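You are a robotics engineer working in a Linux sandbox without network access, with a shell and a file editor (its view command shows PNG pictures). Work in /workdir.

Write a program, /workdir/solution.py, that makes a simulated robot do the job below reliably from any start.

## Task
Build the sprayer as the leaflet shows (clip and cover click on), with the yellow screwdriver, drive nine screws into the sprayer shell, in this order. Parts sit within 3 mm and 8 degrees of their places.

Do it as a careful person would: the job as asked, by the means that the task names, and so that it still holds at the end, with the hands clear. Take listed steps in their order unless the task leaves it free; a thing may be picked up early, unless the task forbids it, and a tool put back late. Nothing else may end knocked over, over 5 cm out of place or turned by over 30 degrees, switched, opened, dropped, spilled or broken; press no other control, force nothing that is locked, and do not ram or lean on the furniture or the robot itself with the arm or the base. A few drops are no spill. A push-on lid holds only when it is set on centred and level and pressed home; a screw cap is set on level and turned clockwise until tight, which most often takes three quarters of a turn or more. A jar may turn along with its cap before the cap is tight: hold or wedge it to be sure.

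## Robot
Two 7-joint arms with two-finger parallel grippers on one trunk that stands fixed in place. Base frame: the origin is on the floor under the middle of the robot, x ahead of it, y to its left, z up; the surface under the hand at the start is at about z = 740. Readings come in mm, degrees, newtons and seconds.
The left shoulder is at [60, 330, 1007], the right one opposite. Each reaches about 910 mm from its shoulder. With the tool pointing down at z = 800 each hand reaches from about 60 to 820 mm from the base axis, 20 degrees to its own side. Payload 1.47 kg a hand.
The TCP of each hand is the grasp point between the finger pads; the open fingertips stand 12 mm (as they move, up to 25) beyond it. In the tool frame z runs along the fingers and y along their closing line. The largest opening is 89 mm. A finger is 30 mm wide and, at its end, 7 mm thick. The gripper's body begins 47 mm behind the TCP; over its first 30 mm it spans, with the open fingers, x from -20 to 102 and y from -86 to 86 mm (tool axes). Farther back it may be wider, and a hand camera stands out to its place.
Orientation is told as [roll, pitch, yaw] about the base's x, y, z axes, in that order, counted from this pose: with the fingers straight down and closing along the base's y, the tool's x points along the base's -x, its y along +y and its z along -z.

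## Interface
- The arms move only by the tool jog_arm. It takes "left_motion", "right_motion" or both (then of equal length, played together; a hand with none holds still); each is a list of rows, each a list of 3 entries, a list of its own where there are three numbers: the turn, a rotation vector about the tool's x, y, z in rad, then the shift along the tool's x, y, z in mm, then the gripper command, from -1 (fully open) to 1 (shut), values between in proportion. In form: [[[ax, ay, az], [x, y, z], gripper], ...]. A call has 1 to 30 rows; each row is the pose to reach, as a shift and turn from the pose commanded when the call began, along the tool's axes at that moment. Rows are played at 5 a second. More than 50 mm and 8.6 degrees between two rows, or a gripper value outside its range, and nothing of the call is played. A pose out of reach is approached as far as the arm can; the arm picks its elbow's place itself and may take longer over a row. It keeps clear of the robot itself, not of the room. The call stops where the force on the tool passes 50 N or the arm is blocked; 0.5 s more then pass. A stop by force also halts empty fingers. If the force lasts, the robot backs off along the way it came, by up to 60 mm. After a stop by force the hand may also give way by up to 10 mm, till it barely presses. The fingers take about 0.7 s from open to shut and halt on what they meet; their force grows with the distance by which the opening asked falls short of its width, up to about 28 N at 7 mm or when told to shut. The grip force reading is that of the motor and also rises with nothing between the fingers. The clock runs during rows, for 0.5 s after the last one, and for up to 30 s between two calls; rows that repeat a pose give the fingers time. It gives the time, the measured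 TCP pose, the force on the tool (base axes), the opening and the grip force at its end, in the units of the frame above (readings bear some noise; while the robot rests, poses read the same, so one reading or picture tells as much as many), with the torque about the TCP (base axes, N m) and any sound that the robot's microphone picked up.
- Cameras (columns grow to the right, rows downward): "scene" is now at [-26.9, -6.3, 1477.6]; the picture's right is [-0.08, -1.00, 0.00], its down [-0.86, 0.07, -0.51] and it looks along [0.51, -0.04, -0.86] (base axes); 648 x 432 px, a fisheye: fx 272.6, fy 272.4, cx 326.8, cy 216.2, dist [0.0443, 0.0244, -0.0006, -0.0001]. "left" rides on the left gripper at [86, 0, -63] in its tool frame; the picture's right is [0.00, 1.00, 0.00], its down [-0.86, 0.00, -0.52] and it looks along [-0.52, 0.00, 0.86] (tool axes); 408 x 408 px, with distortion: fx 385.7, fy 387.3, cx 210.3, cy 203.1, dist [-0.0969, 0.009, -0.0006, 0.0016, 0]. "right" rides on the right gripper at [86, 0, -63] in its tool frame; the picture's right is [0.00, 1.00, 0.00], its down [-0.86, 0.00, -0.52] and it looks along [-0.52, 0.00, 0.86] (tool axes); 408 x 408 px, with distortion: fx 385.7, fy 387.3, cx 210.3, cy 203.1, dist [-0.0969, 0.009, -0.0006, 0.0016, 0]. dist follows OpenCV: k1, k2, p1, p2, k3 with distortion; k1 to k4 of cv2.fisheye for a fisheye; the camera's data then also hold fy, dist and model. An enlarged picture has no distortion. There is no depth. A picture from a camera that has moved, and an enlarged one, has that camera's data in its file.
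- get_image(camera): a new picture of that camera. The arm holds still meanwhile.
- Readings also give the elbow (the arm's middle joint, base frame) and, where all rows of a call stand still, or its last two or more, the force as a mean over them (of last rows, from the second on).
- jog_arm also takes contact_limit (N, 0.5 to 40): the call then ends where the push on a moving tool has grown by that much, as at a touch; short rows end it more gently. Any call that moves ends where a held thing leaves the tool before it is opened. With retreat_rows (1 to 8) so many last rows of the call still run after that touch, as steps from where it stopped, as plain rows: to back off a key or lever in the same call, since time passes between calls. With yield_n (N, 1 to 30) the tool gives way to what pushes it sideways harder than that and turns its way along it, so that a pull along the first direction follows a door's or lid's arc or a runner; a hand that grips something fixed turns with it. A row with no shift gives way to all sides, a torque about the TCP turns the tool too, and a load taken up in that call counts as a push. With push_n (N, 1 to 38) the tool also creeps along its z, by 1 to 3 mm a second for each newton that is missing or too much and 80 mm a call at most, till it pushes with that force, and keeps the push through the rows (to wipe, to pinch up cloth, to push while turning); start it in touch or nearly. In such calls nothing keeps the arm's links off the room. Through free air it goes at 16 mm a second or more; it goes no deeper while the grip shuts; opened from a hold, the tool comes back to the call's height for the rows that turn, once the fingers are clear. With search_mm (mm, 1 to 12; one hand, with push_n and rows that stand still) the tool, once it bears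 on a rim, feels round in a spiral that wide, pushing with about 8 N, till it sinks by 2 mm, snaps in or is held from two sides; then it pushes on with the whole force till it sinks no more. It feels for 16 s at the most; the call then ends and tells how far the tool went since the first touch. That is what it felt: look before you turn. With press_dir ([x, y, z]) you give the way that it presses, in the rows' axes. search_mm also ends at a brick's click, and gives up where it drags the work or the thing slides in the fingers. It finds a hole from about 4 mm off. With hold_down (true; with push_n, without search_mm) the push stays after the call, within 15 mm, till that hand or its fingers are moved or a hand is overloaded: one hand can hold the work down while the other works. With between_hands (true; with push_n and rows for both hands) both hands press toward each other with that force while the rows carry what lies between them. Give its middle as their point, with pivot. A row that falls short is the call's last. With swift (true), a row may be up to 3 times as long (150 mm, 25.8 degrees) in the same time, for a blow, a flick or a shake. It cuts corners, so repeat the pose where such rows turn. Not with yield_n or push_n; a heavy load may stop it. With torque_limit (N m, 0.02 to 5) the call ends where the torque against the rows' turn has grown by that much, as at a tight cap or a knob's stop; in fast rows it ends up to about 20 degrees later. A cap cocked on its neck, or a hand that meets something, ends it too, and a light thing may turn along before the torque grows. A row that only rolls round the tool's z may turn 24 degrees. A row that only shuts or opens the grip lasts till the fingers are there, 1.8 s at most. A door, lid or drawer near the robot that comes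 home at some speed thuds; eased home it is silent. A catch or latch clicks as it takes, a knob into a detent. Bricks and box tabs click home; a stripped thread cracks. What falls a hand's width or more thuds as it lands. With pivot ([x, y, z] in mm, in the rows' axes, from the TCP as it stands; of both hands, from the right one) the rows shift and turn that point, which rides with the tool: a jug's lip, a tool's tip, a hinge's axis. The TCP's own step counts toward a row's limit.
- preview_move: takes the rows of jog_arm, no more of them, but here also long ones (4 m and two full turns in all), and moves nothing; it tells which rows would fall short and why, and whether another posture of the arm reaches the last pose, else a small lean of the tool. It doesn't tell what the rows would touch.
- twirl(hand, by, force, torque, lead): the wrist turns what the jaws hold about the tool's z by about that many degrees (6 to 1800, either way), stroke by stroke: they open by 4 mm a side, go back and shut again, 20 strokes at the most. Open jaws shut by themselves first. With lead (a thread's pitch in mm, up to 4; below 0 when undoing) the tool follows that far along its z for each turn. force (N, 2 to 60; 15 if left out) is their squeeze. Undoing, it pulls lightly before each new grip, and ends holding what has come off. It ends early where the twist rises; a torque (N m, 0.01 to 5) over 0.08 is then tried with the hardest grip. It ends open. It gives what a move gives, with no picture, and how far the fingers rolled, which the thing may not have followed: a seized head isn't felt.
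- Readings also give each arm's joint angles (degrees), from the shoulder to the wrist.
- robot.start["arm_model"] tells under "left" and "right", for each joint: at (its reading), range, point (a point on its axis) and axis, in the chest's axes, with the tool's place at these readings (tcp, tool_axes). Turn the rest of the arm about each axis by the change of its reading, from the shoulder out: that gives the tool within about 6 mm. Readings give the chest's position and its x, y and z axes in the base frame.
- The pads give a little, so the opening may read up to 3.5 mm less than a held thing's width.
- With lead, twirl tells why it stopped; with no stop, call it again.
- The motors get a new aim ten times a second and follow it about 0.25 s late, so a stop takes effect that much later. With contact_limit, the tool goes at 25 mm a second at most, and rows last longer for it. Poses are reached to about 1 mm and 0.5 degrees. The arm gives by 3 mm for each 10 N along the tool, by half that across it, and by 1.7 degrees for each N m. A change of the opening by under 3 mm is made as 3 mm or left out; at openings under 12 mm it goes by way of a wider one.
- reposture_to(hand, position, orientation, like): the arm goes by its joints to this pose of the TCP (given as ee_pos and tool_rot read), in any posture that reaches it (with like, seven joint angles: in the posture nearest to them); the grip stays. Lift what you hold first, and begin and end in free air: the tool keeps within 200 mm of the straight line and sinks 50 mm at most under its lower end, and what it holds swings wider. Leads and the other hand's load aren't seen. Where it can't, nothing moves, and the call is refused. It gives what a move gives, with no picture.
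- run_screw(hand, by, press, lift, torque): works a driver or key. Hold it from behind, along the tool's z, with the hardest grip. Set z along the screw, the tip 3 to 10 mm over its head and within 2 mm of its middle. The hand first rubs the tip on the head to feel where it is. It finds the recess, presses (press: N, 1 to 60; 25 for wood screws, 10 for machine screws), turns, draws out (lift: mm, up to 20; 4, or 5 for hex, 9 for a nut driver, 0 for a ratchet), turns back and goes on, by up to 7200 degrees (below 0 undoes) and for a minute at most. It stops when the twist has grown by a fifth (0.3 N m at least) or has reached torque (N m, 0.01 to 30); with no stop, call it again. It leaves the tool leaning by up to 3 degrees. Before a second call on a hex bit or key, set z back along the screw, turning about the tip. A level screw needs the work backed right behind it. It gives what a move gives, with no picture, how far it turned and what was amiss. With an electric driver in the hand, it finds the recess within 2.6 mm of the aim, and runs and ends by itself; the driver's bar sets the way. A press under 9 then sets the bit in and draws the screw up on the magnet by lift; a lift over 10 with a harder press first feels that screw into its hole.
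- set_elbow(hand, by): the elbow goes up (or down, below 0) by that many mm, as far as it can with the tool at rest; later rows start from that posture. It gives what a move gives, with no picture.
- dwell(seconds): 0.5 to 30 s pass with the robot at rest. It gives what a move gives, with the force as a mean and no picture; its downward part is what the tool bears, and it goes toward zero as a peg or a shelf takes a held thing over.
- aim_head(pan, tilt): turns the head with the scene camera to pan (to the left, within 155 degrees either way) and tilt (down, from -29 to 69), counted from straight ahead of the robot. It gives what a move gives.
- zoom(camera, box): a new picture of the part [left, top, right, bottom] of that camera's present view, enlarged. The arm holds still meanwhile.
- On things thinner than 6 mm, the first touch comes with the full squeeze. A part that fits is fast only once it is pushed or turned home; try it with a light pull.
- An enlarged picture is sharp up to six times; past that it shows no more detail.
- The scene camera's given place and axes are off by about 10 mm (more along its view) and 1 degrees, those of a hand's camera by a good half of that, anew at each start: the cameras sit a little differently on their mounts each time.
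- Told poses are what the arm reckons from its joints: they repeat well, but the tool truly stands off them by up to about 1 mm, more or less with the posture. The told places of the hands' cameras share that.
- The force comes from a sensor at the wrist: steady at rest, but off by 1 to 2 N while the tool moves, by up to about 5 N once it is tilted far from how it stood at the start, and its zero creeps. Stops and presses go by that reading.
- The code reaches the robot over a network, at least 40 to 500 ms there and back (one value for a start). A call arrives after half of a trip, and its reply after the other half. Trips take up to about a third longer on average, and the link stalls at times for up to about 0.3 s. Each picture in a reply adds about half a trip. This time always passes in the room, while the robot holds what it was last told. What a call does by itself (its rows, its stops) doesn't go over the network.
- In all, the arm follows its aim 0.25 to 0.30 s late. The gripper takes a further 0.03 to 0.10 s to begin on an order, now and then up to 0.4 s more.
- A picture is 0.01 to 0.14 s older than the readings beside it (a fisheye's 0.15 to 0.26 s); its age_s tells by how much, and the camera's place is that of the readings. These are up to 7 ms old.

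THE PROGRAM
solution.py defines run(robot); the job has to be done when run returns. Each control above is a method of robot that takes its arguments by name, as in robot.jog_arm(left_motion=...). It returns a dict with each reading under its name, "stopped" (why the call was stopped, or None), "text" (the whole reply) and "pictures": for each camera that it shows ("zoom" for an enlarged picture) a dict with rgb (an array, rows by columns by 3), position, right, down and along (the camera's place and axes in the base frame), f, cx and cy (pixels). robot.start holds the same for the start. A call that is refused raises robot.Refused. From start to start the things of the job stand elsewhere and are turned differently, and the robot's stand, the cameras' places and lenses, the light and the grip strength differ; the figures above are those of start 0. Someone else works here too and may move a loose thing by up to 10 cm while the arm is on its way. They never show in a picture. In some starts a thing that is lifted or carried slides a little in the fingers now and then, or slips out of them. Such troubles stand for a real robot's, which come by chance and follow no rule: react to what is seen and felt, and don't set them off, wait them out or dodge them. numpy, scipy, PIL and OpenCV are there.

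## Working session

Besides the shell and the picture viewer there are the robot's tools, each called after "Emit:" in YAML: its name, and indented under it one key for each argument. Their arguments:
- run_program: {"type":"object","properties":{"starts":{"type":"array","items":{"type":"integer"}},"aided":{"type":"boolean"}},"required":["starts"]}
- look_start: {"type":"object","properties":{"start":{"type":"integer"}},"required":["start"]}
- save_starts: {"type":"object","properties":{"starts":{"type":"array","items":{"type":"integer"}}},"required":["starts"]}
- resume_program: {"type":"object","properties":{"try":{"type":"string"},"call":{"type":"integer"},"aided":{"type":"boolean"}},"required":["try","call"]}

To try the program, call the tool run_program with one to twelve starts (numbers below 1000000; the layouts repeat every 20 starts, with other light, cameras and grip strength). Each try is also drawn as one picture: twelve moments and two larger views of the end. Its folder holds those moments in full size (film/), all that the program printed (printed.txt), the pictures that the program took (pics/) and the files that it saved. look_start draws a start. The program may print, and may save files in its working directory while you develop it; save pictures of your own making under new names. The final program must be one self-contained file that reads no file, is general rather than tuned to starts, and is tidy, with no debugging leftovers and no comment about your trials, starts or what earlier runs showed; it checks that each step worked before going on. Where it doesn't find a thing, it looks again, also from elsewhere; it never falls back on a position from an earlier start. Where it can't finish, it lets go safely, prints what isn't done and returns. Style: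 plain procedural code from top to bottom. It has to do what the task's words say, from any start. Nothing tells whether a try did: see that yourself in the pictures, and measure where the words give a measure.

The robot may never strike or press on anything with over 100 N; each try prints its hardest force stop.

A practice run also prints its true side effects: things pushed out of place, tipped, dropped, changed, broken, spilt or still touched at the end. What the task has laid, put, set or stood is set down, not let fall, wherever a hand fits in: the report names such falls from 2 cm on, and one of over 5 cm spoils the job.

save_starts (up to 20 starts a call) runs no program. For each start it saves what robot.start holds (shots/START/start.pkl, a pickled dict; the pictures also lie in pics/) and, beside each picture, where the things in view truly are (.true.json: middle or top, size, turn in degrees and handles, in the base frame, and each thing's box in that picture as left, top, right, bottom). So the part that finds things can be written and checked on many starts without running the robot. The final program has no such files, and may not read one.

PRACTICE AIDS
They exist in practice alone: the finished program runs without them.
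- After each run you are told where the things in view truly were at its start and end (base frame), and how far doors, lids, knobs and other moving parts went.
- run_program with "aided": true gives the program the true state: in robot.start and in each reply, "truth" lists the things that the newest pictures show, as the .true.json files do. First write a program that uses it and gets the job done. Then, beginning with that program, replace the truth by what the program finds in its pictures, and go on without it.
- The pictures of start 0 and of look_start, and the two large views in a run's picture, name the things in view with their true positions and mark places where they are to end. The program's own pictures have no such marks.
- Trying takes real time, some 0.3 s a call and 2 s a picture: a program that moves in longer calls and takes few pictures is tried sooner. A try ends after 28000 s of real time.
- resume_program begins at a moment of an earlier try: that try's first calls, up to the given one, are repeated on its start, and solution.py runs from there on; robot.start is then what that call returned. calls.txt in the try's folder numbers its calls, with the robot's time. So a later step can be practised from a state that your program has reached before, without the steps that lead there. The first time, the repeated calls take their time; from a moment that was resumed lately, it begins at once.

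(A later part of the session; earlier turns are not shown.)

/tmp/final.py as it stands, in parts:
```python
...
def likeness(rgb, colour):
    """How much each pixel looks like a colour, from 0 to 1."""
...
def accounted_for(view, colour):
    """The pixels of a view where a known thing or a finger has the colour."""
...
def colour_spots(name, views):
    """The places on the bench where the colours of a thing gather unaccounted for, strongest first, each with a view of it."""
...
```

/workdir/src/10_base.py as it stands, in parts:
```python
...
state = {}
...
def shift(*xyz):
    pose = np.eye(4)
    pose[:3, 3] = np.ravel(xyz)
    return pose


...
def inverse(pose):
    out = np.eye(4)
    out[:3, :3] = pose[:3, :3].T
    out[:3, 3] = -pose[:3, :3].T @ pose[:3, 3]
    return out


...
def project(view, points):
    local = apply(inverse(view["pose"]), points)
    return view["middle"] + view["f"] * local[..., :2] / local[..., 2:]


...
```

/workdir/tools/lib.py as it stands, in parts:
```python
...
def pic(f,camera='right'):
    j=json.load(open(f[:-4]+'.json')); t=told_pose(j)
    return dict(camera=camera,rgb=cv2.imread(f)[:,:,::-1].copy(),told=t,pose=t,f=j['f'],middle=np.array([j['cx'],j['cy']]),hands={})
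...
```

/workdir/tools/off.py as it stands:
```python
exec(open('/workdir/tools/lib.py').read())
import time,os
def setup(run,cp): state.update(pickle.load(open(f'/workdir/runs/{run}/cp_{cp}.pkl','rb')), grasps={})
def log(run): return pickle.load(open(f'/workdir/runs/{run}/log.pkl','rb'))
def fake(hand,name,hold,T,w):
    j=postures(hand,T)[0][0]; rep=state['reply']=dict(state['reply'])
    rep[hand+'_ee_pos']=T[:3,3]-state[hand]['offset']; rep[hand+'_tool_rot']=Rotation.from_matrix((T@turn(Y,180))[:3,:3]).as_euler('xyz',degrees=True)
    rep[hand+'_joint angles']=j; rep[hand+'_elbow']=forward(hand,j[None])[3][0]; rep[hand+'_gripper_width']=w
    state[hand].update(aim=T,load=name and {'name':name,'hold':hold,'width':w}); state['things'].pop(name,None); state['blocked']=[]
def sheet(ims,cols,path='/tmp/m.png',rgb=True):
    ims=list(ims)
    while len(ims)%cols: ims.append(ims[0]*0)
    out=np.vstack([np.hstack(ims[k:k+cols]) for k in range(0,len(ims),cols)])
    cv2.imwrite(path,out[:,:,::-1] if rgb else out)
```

View /tmp/m.png

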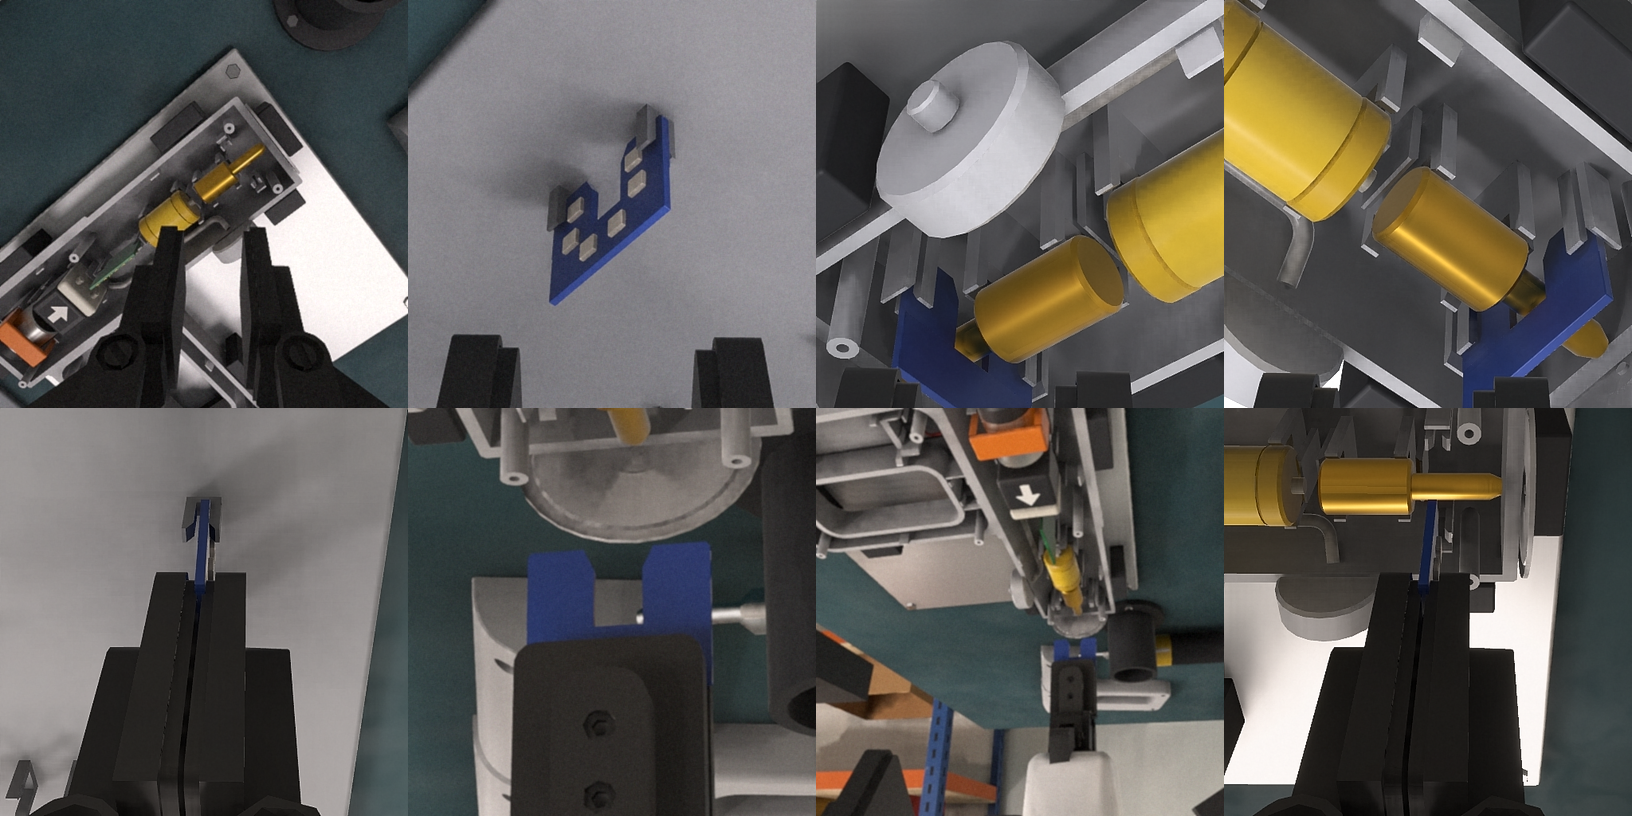

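```bash
cd /workdir && cat > /tmp/a6.py <<'EOF'
exec(open('/workdir/tools/off.py').read())
ims=[]
for run,sel in (('039_start54',[-15,-14,-12,-11,-2,-1]),('039_start61',[-13,-12,-11,-10,-4,-3])):
    fs=sorted(glob.glob(f'/workdir/runs/{run}/pics/*_zoom.png'),key=lambda f:int(os.path.basename(f).split('_')[0]))
    for k in sel:
        im=cv2.resize(cv2.imread(fs[k]),(408,408)); cv2.putText(im,os.path.basename(fs[k]),(2,14),0,0.5,(0,255,255),1,cv2.LINE_AA); ims.append(im)
sheet(ims,4,rgb=False)
EOF
python /tmp/a6.py
```

```text
(no output)
```

View /tmp/m.png

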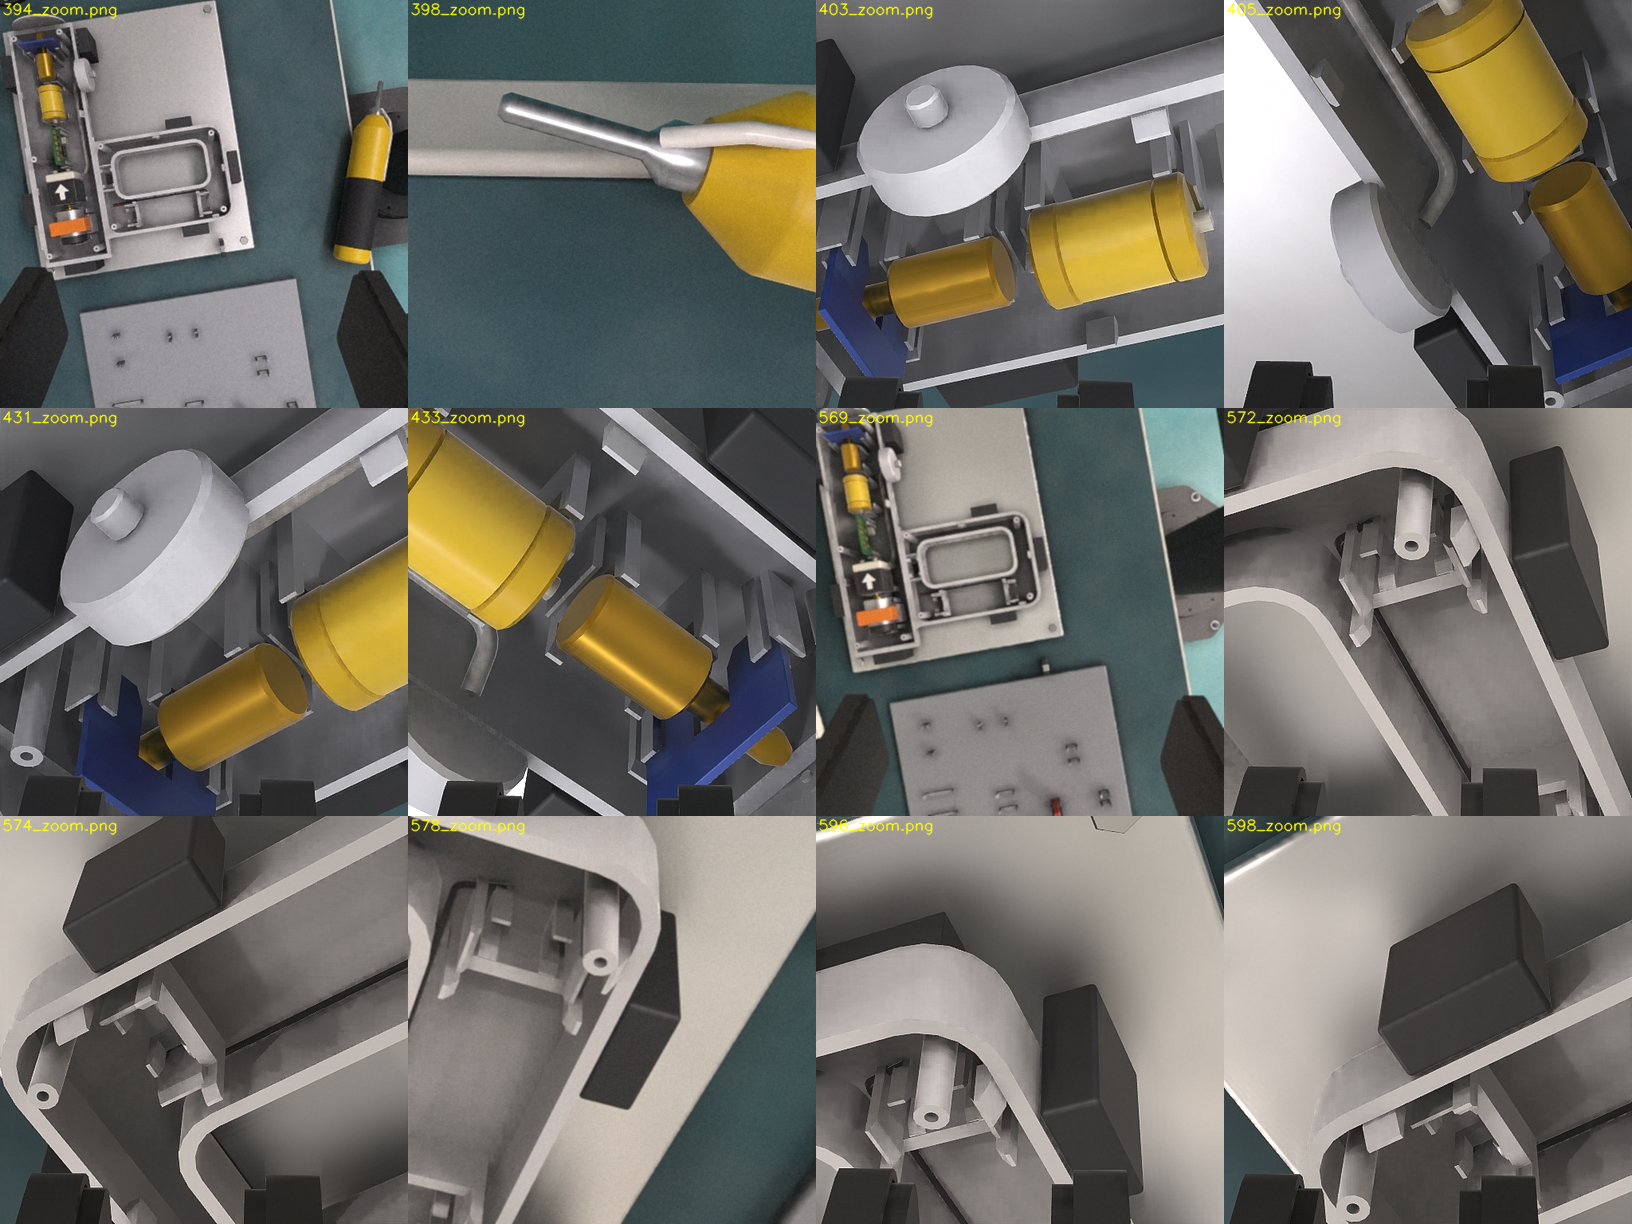

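```bash
cd /workdir && cat src/40_fit.py; grep -l "has slipped" runs/0[23]*/out.txt | while read f; do echo $f $(grep -h "has slipped" $f | sed 's/.*the \([a-z]*\) has.*/\1/' | tr '\n' ' '); done
```

```text
# ---------------------------------------------------------------- fitting a model to pictures

# Hue, its spread, and the least saturation.
HUES = {"red": (0, 11, 0.4), "orange": (24, 8, 0.45), "brass": (41, 9, 0.4), "yellow": (46, 9, 0.45), "green": (137, 18, 0.2),
        "teal": (175, 7, 0.48), "table": (190, 16, 0.18), "blue": (227, 14, 0.26), "purple": (260, 16, 0.35)}
# The brightness at which a grey begins to count, and from which it counts in full.
GREYS = {"light": (0.27, 0.4), "steel": (0.18, 0.26)}


def ramp(values, zero, one):
    return np.clip((values - zero) / (one - zero), 0, 1)


def likeness(rgb, colour):
    """How much each pixel looks like a colour, from 0 to 1."""
    hue, saturation, value = cv2.split(cv2.cvtColor(rgb / np.float32(255), cv2.COLOR_RGB2HSV))
    if colour in GREYS:
        return ramp(value, *GREYS[colour]) * ramp(saturation, 0.3, 0.18)
    if colour == "black":
        return np.maximum(ramp(value, 0.2, 0.13) * ramp(saturation, 0.7, 0.5), ramp(value, 0.42, 0.3) * ramp(saturation, 0.25, 0.15))
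    middle, width, least = HUES[colour]
    vivid = ramp(saturation, 0.75 * least, 1.15 * least)
    return ramp(np.abs((hue - middle + 180) % 360 - 180), 1.5 * width, 0.8 * width) * vivid * ramp(value, 0.04, 0.1)


def tip_reach(opening):
    """How far the fingertips stand beyond the TCP."""
    return np.interp(opening, [0, 10, 22, 36, 53, 71, 89], [24.4, 25.1, 25.5, 24.6, 22.6, 18.4, 12.5])


FINGER = [block("black", (-15.6, 15.6), (-0.3, 7.5), (-40, 0.6)), block("black", (-15, 15), (0, 16), (-70, -10.5))]
PALM = [block("light", (-22, 34), (-54, 54), (-185, -44))]


def gripper_at(pose, opening):
    """A gripper as bodies for casting rays."""
    return [(PALM, pose)] + [(FINGER, pose @ turn(Z, half) @ shift(0, opening / 2, tip_reach(opening))) for half in (0, 180)]


def fingers_in(view):
    """The grippers as they stood for a view, if they were near enough to matter."""
    return [body for pose, opening in view["hands"].values() if view["camera"] != "scene" for body in gripper_at(pose, opening)]


def outline(pieces, pose, view, others):
    """Points on a model's edges that a view shows, the way across each edge, and the colours on its two sides."""
    eye = view["pose"][:3, 3]
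    point, along, first, second = (np.vstack([piece["rim"] for piece in pieces]) @ pose[:3, :3].T).transpose(1, 0, 2)
    ray = point + pose[:3, 3] - eye
    front = np.array([(ray * first).sum(1) < 0, (ray * second).sum(1) < 0])
    across = np.cross(ray / np.linalg.norm(ray, axis=1, keepdims=True), along)
    length = np.linalg.norm(across, axis=1)
    keep = ((front[0] != front[1]) | front[0] & ((first * second).sum(1) < 0.45)) & (length > 0.3)
    pixel = project(view, eye + ray)
    keep &= ((pixel > 4) & (pixel < np.array(view["rgb"].shape[1::-1]) - 5)).all(1)
    ray, across, out = ray[keep], across[keep] / length[keep, None], (first + second)[keep]
    rays = np.vstack([ray + 0.03 * out, ray - 0.35 * across, ray + 0.35 * across])
    depth, colour, normal = (np.array(np.split(a, 3)) for a in cast([(pieces, pose)] + others, eye, rays))
    step = (colour[1] != colour[2]) | ((normal[1] * normal[2]).sum(1) < 0.5)
    keep = ((depth[0] - 1) * np.linalg.norm(ray, axis=1) > -0.3) & step
    return eye + ray[keep], across[keep], colour[1:, keep]


def edge_offsets(view, points, across, colours, reach):
    """How far across, in mm, the picture's best edge lies from each point, and how well it suits."""
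    scale = scale_at(view, points.mean(0))
    pace = max(1 / scale, reach / 12)
    count = int(np.ceil(reach / pace)) + 3
    offsets = np.arange(-count, count + 1) * pace
    pixels = project(view, points[:, None] + offsets[:, None] * across[:, None]).astype(np.float32)
    smooth = cv2.GaussianBlur(view["rgb"].astype(np.float32), (0, 0), max(0.8, 0.6 * pace * scale))
    profile = cv2.remap(smooth, pixels[..., 0], pixels[..., 1], cv2.INTER_LINEAR, borderMode=cv2.BORDER_REPLICATE)
    slope = np.linalg.norm(profile[:, 3:-1] - profile[:, 1:-3], axis=2)
    change = np.zeros_like(slope)
    for colour in set(colours.ravel()) - {"", "other"}:
        like = likeness(profile, colour)
        change += (like[:, :-4] - like[:, 4:]) * ((colours[0] == colour) * 1 - (colours[1] == colour))[:, None]
    suit = slope / (slope + 18) * np.clip(0.45 + 0.8 * change, 0.1, 1)
    peak = (slope[:, 1:-1] >= slope[:, :-2]) & (slope[:, 1:-1] >= slope[:, 2:])
    best = (suit[:, 1:-1] * peak * np.exp(-(offsets[3:-3] / reach) ** 2)).argmax(1) + 1
    rows = np.arange(len(best))
    before, top, after = (slope[rows, best + k] for k in (-1, 0, 1))
    fine = np.clip(0.5 * (after - before) / np.maximum(2 * top - before - after, 1e-3), -0.5, 0.5)
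    return offsets[best + 2] + fine * pace, suit[rows, best] * peak[rows, best - 1]


WIDE = np.array([4, 3, 2, 1.4, 1, 0.7, 0.7])


def refine(pieces, pose, views, freedom, others=(), reaches=WIDE[1:], axes=np.eye(4)):
    """Draws a model's edges onto those of the views. The freedom gives degrees and mm along the given axes.

    Returns the pose and the share of the edges that the pictures bear out.
    """
    spread = np.concatenate([np.radians(freedom[:3]), freedom[3:]])
    frame = axes[:3, :3]
    start, values, share = pose, np.zeros(6), 0.0
    for reach in reaches:
        rows, found = [], []
        for view in views:
            points, across, colours = outline(pieces, pose, view, list(others) + fingers_in(view))
            if len(points) > 3:
                rows.append(np.hstack([np.cross(points - pose[:3, 3], across) @ frame, across @ frame]) * spread)
                found.append(edge_offsets(view, points, across, colours, reach))
        if not rows:
            return pose, 0.0
        rows, (offset, suit) = np.vstack(rows), np.hstack(found)
        step = np.zeros(6)
        for _ in range(4):
            weight = 4 * suit / (1 + ((offset - rows @ step) / (0.3 * reach)) ** 2)
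            step = np.linalg.solve(rows.T * weight @ rows + np.eye(6), rows.T * weight @ offset - values)
        values += step
        pose = shift(start[:3, 3] + frame @ (values * spread)[3:]) @ turn(frame @ (values * spread)[:3]) @ shift(-start[:3, 3]) @ start
        share = np.mean((np.abs(offset - rows @ step) < 0.6 * reach) * ramp(suit, 0.08, 0.2))
    return pose, share


def marks_offset(name, view, pose):
    """By how much the screw holes of the shell or the cover show off their places in a view; zero where too few are made out."""
    radius = HOLE_RADII[name]
    line = np.linspace(-1, 1, 13) * (radius + 1.4)
    disc = np.array([(x, y, 0) for x in line for y in line if np.hypot(x, y) < radius + 1.39])
    pattern = ramp(np.linalg.norm(disc, axis=1), radius - 0.5, radius + 0.5)
    pattern = (pattern - pattern.mean()) / np.linalg.norm(pattern - pattern.mean())
    line = np.arange(-4, 4.1, 0.25)
    offsets = np.stack(np.meshgrid(line, line, line[8:-8:4]), -1).reshape(-1, 3) @ view["pose"][:3, :3].T
    votes, marks = -0.01 * (offsets ** 2).sum(1), apply(pose, MARKS[name])
    for mark in marks[in_sight(view, marks)]:
        pixels = project(view, mark + offsets[:, None] + disc).astype(np.float32)
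        seen = cv2.remap(grey(view), pixels[..., 0], pixels[..., 1], cv2.INTER_CUBIC)
        seen -= seen.mean(1, keepdims=True)
        votes += np.maximum(seen @ pattern / (np.linalg.norm(seen, axis=1) + 10), 0) ** 2
    say("   anchor", view["camera"], votes.max(), offsets[votes.argmax()])
    return offsets[votes.argmax()] * (votes.max() > 1.25)


def find_wells(view, point):
    """Pixels of the dark spots in a view that are of a well's size at the distance of the point."""
    scale = scale_at(view, point)
    image = cv2.GaussianBlur(grey(view), (0, 0), 0.7)
    ground = cv2.morphologyEx(image, cv2.MORPH_CLOSE, cv2.getStructuringElement(cv2.MORPH_ELLIPSE, (2 * int(5 * scale) + 1,) * 2))
    _, _, boxes, middles = cv2.connectedComponentsWithStats(((image < 0.68 * ground) & (ground > 60)).astype(np.uint8))
    area = boxes[:, 4] / scale ** 2
    return middles[(area > 12) & (area < 60) & (boxes[:, 2:4].max(1) < 11 * scale) & (boxes[:, 4] > 0.45 * boxes[:, 2] * boxes[:, 3])]


def find_marks(name, view, point):
    """Pixels in a view that may be screw holes of the shell or the cover, near a point."""
    return find_wells(view, point) if name == "cover" else find_holes(view, point[2], 1.0, 2.2, 0.65)


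def fit_marks(name, pose, views, freedom):
    """Fits the shell or the cover, from a few mm off, to its screw holes. Returns the merit, 2 at best, and the pose."""
    spread, marks = np.concatenate([np.radians(freedom[:3]), freedom[3:]]), MARKS[name]
    outward = np.column_stack([np.zeros(9), (name == "cover") * (marks[:, 1] > 30) * (marks[:, 1] - 60) / 28, np.ones(9)])
    spots = []
    for view in views:
        towards = apply(inverse(pose), view["pose"][:3, 3]) - marks
        facing = (outward * towards).sum(1) > 0.4 * np.linalg.norm(outward, axis=1) * np.linalg.norm(towards, axis=1)
        shown = marks[facing & in_sight(view, apply(pose, marks))]
        pixels = find_marks(name, view, apply(pose, shown.mean(0))) if len(shown) else []
        spots += [(view, mark, pixels) for mark in shown if len(pixels)]

    def misses(values):
        out = []
        for view, mark, pixels in spots:
            point = apply(pose @ nudge(values * spread), mark)
            offsets = (pixels - project(view, point)) / scale_at(view, point)
            out.append(offsets[np.linalg.norm(offsets, axis=1).argmin()])
        return np.array(out).reshape(-1, 2)

    values = np.zeros(6)
    for scale in (freedom[4], 1.5, 0.5):
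        values = least_squares(lambda v: np.append(misses(v), 0.2 * v), values, loss="cauchy", f_scale=scale).x
    met = {(*mark, *view["pose"][:3, 3].round(-1)) for (view, mark, _), miss in zip(spots, misses(values)) if np.linalg.norm(miss) < 0.9}
    eyes = {tuple(view["pose"][:3, 3].round(-1)) for view in views}
    return min(len(met) / (2.5 * len(eyes)), 2), pose @ nudge(values * spread)
runs/021_start4/out.txt cell driver driver
runs/021_start5/out.txt lamp switch
runs/021_start6/out.txt cover
runs/028_start2/out.txt cell
runs/028_start4/out.txt filter filter black
runs/034_start10/out.txt driver
runs/036_start10/out.txt cell driver
runs/037_start15/out.txt cell driver
runs/037_start50/out.txt green
runs/038_start42/out.txt green
runs/038_start47/out.txt driver
runs/039_start53/out.txt black red
runs/039_start54/out.txt black
runs/039_start58/out.txt red cover
runs/039_start61/out.txt black
```

```bash
cd /workdir && grep -n -B12 -A12 "^39[0-4] " runs/039_start54/calls.txt | head -0; sed -n '385,398p' runs/039_start54/calls.txt; echo; sed -n '560,572p' runs/039_start61/calls.txt; cat runs/039_start54/pics/394_zoom.json; sed -n '/===== black/,/===== red/p' runs/039_start53/out.txt | grep -v -E "home|reposture|->" | cut -c1-200 | head -30; sed -n '/===== black/,/===== red/p' runs/028_start4/out.txt | grep -v -E "home|reposture|->" | cut -c1-200 | head -30
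```

```text
{"position": [536.2, 23.6, 1119.1], "right": [-0.9851, 0.1721, -0.001], "down": [0.1721, 0.9851, 0.0015], "along": [0.0013, 0.0014, -1.0], "f": 375.7, "cx": 211.8, "cy": 209.2, "age_s": 0.046}===== black 565.9 136.81
inspect black right 1.86 [318.34, 134.53, 763.5] [-90.34, -0.22, 0.13] moved [1.56, 0.28] ground [0.0, 0.0] 
 plan black right True 3.13 16 0.0 hold [0.0, 12.0, 30.3] [0.0, -0.0, -1.0] tool z [0.0, -0.0, -1.0] goal [387.37, -74.14, 777.06] [-0.0, 0.0, 1.0]
  hover 1.91 [-0.09, 0.09, -0.0] 0.0
   lower 5 False off [-0.04, -0.35, 0.05] F [-0.3, 0.0, 0.0]
  width 16.0 16 27.8 [-0.2, 0.2, 0.9]
   glance black moved 0.88 share 0.85 None [-0.17, 0.5, 0.46] w 16.0
      > stopped in row 5 (right hand): the held thing left the tool; the commanded pose is now the measured one HEARD None
TROUBLE the right hand was stopped on its way: stopped in row 5 (right hand): the held thing left the tool; the commanded pose is now the measured one 583.2 
  let go: the black has slipped out of the fingers
  spots black [[214.52, -64.06, 745.0], [373.28, -3.78, 745.0], [391.43, -121.23, 782.66], [448.19, -125.51, 782.66], [469.29, -88.19, 782.67], [424.34, -125.41, 785.0]] near [359.65, 6.24, 805.5]
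   tumbled 1.7 against 0.52
inspect black right 1.65 [372.63, -0.25, 748.84] [-165.68, 4.6, 69.82] moved [5.25, 170.89] ground [0.0, 0.0] 
 plan black right True 5.46 16 0.0 hold [0.0, 17.03, 29.24] [0.0, -0.34, -0.94] tool z [0.24, -0.73, -0.64] goal [387.37, -74.14, 777.06] [-0.0, 0.0, 1.0]
  hover 1.89 [-0.51, -0.37, 0.0] 0.0
   lower 5 False off [0.59, -0.55, 1.15] F [-2.1, -0.8, 2.1]
  width 16.3 16 27.2 [-4.7, -1.2, 3.3]
   glance black moved 0.92 share 0.71 None [0.6, -0.39, 0.3] w 16.3
   glance black moved 1.33 share 0.8 0.71 [-1.6, 0.35, 0.51] w 16.3
   anchor left 1.65 [1.12, -1.24, 0.08]
   anchor left 2.74 [-0.72, -0.75, 0.42]
   watch cost 4.3 2
   anchor right 1.67 [-0.79, -0.5, 0.97]
   fits [0.85, 0.43, 0.64, 0.85, 0.6, 0.37, 0.55, 0.85, 0.86, 0.52]
   fits [0.85, 0.43, 0.86, 0.85, 0.6, 0.34, 0.86, 0.86, 0.86, 0.52]
   watch black 0.86 slid 1.15 [0.31, -0.78, 0.35] [1.68, 3.14, -0.91]  [387.68, -73.77, 817.31] [387.86, -72.99, 816.87]
   glance black moved 1.34 share 0.84 0.8 [-1.41, 0.37, 0.77] w 16.0
   lower 7 True off [0.73, -0.16, 3.27] F [0.2, -1.0, 0.9]
   placed black 0 0.27 [0.68, -0.34, 0.3]
   anchor right 2.61 [-0.91, -0.6, 0.65]
===== black 616.6 72.75
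inspect black left 1.79 [423.36, 171.7, 762.29] [-105.35, -0.16, -0.4] moved [1.71, 0.59] ground [0.2, 0.43] 
 plan black right True 3.12 16 0.0 hold [0.0, 12.0, 30.3] [0.0, -0.0, -1.0] tool z [-0.0, 0.0, -1.0] goal [437.24, -124.19, 777.05] [-0.0, 0.0, 1.0]
  hover 1.92 [-0.14, -0.4, -0.0] 0.0
   lower 5 False off [0.12, -0.53, 0.41] F [0.5, -0.7, -0.1]
  width 15.9 16 28.3 [0.4, -0.7, 0.2]
   glance black moved 0.41 share 0.93 None [0.29, 0.01, 0.08] w 15.9
      > stopped in row 4 (right hand): the held thing left the tool; the commanded pose is now the measured one HEARD None
TROUBLE the right hand was stopped on its way: stopped in row 4 (right hand): the held thing left the tool; the commanded pose is now the measured one 647.5
  let go: the black has slipped out of the fingers
  spots black [[431.0, 124.49, 762.03], [267.9, 87.65, 745.0], [448.47, 203.57, 771.02], [476.82, 196.69, 771.02], [522.7, -95.69, 782.65], [268.19, -11.73, 745.0]] near [428.18, 66.02, 797.83]
inspect black left 1.85 [427.26, 128.64, 759.94] [77.47, 0.48, -0.05] moved [5.97, 77.47] ground [0.15, 0.48] 
 plan black right True 3.12 16 0.0 hold [0.0, 12.0, 30.3] [0.0, -0.0, -1.0] tool z [0.0, -0.0, -1.0] goal [437.24, -124.19, 777.05] [-0.0, 0.0, 1.0]
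  hover 1.99 [0.62, 1.08, -0.0] 0.0
   lower 5 False off [0.55, -0.64, -0.49] F [0.6, -1.0, 0.2]
  width 15.9 16 27.5 [0.7, -1.0, 0.3]
   glance black moved 1.25 share 0.94 None [0.26, 0.89, -0.12] w 15.9
   glance black moved 1.25 share 1.0 0.94 [-0.29, -0.81, -0.5] w 15.9
   watcher blocked True
   watch cost 5.27 3
   watch black 0.9 slid 1.87 [0.63, -1.35, -1.15] [1.12, 0.98, -0.36] [0.9, 0.89, 0.9, 0.55, 0.71, 0.89, 0.36, 0.88]  [437.29, -124.12, 815.79] [437.92, -122.77, 816.94]
   lower 7 True off [-0.19, 0.39, 2.27] F [0.3, -1.0, 0.1]
   placed black 0 -0.73 [-0.03, 0.39, -0.79]
 seated black right 1.85 [0.49, 1.43, 0.12] [-0.08, -0.66, 1.24]
CHECKPOINT red 465 729.2
===== red 729.2 81.15sed: can't read runs/039_start61/calls.txt: No such file or directory
```

```bash
cd /workdir && cat > /tmp/a7.py <<'EOF'
exec(open('/workdir/tools/off.py').read())
def handpic(run,n,hand=None,w=89):
    f=f'/workdir/runs/{run}/pics/{n}_zoom.png'; v=pic(f,hand)
    v['rgb']=np.clip(v['rgb']*state[hand]['gains'],0,255).astype(np.uint8); v['told']=shift(state[hand]['offset'])@v['told']; v['pose']=v['told']@state[hand]['error']
    v['hands']={hand:(v['told']@inverse(state[hand]['mount']),w)}
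    return v
if __name__=='__main__':
  ims=[]
  for run,n,hand in (('039_start54',394,'left'),('039_start61',569,'right')):
    setup(run,'black'); state['things'].pop('black')
    v=handpic(run,n,hand)
    like=likeness(v['rgb'],'black'); acc=accounted_for(v,'black')
    im=v['rgb'].copy(); 
    for k,(p,_) in enumerate(colour_spots('black',[v])[:25]):
        q=project(v,p); cv2.putText(im,str(k),(int(q[0]),int(q[1])),0,0.4,(255,0,255),1,cv2.LINE_AA)
    ims+=[im,np.dstack([like*(1-acc)*255,like*acc*120,likeness(v['rgb'],'light')*80]).astype(np.uint8)]
  sheet([cv2.resize(i,None,fx=1.7,fy=1.7) for i in ims],2)
EOF
python /tmp/a7.py
```

```text
(no output)
```

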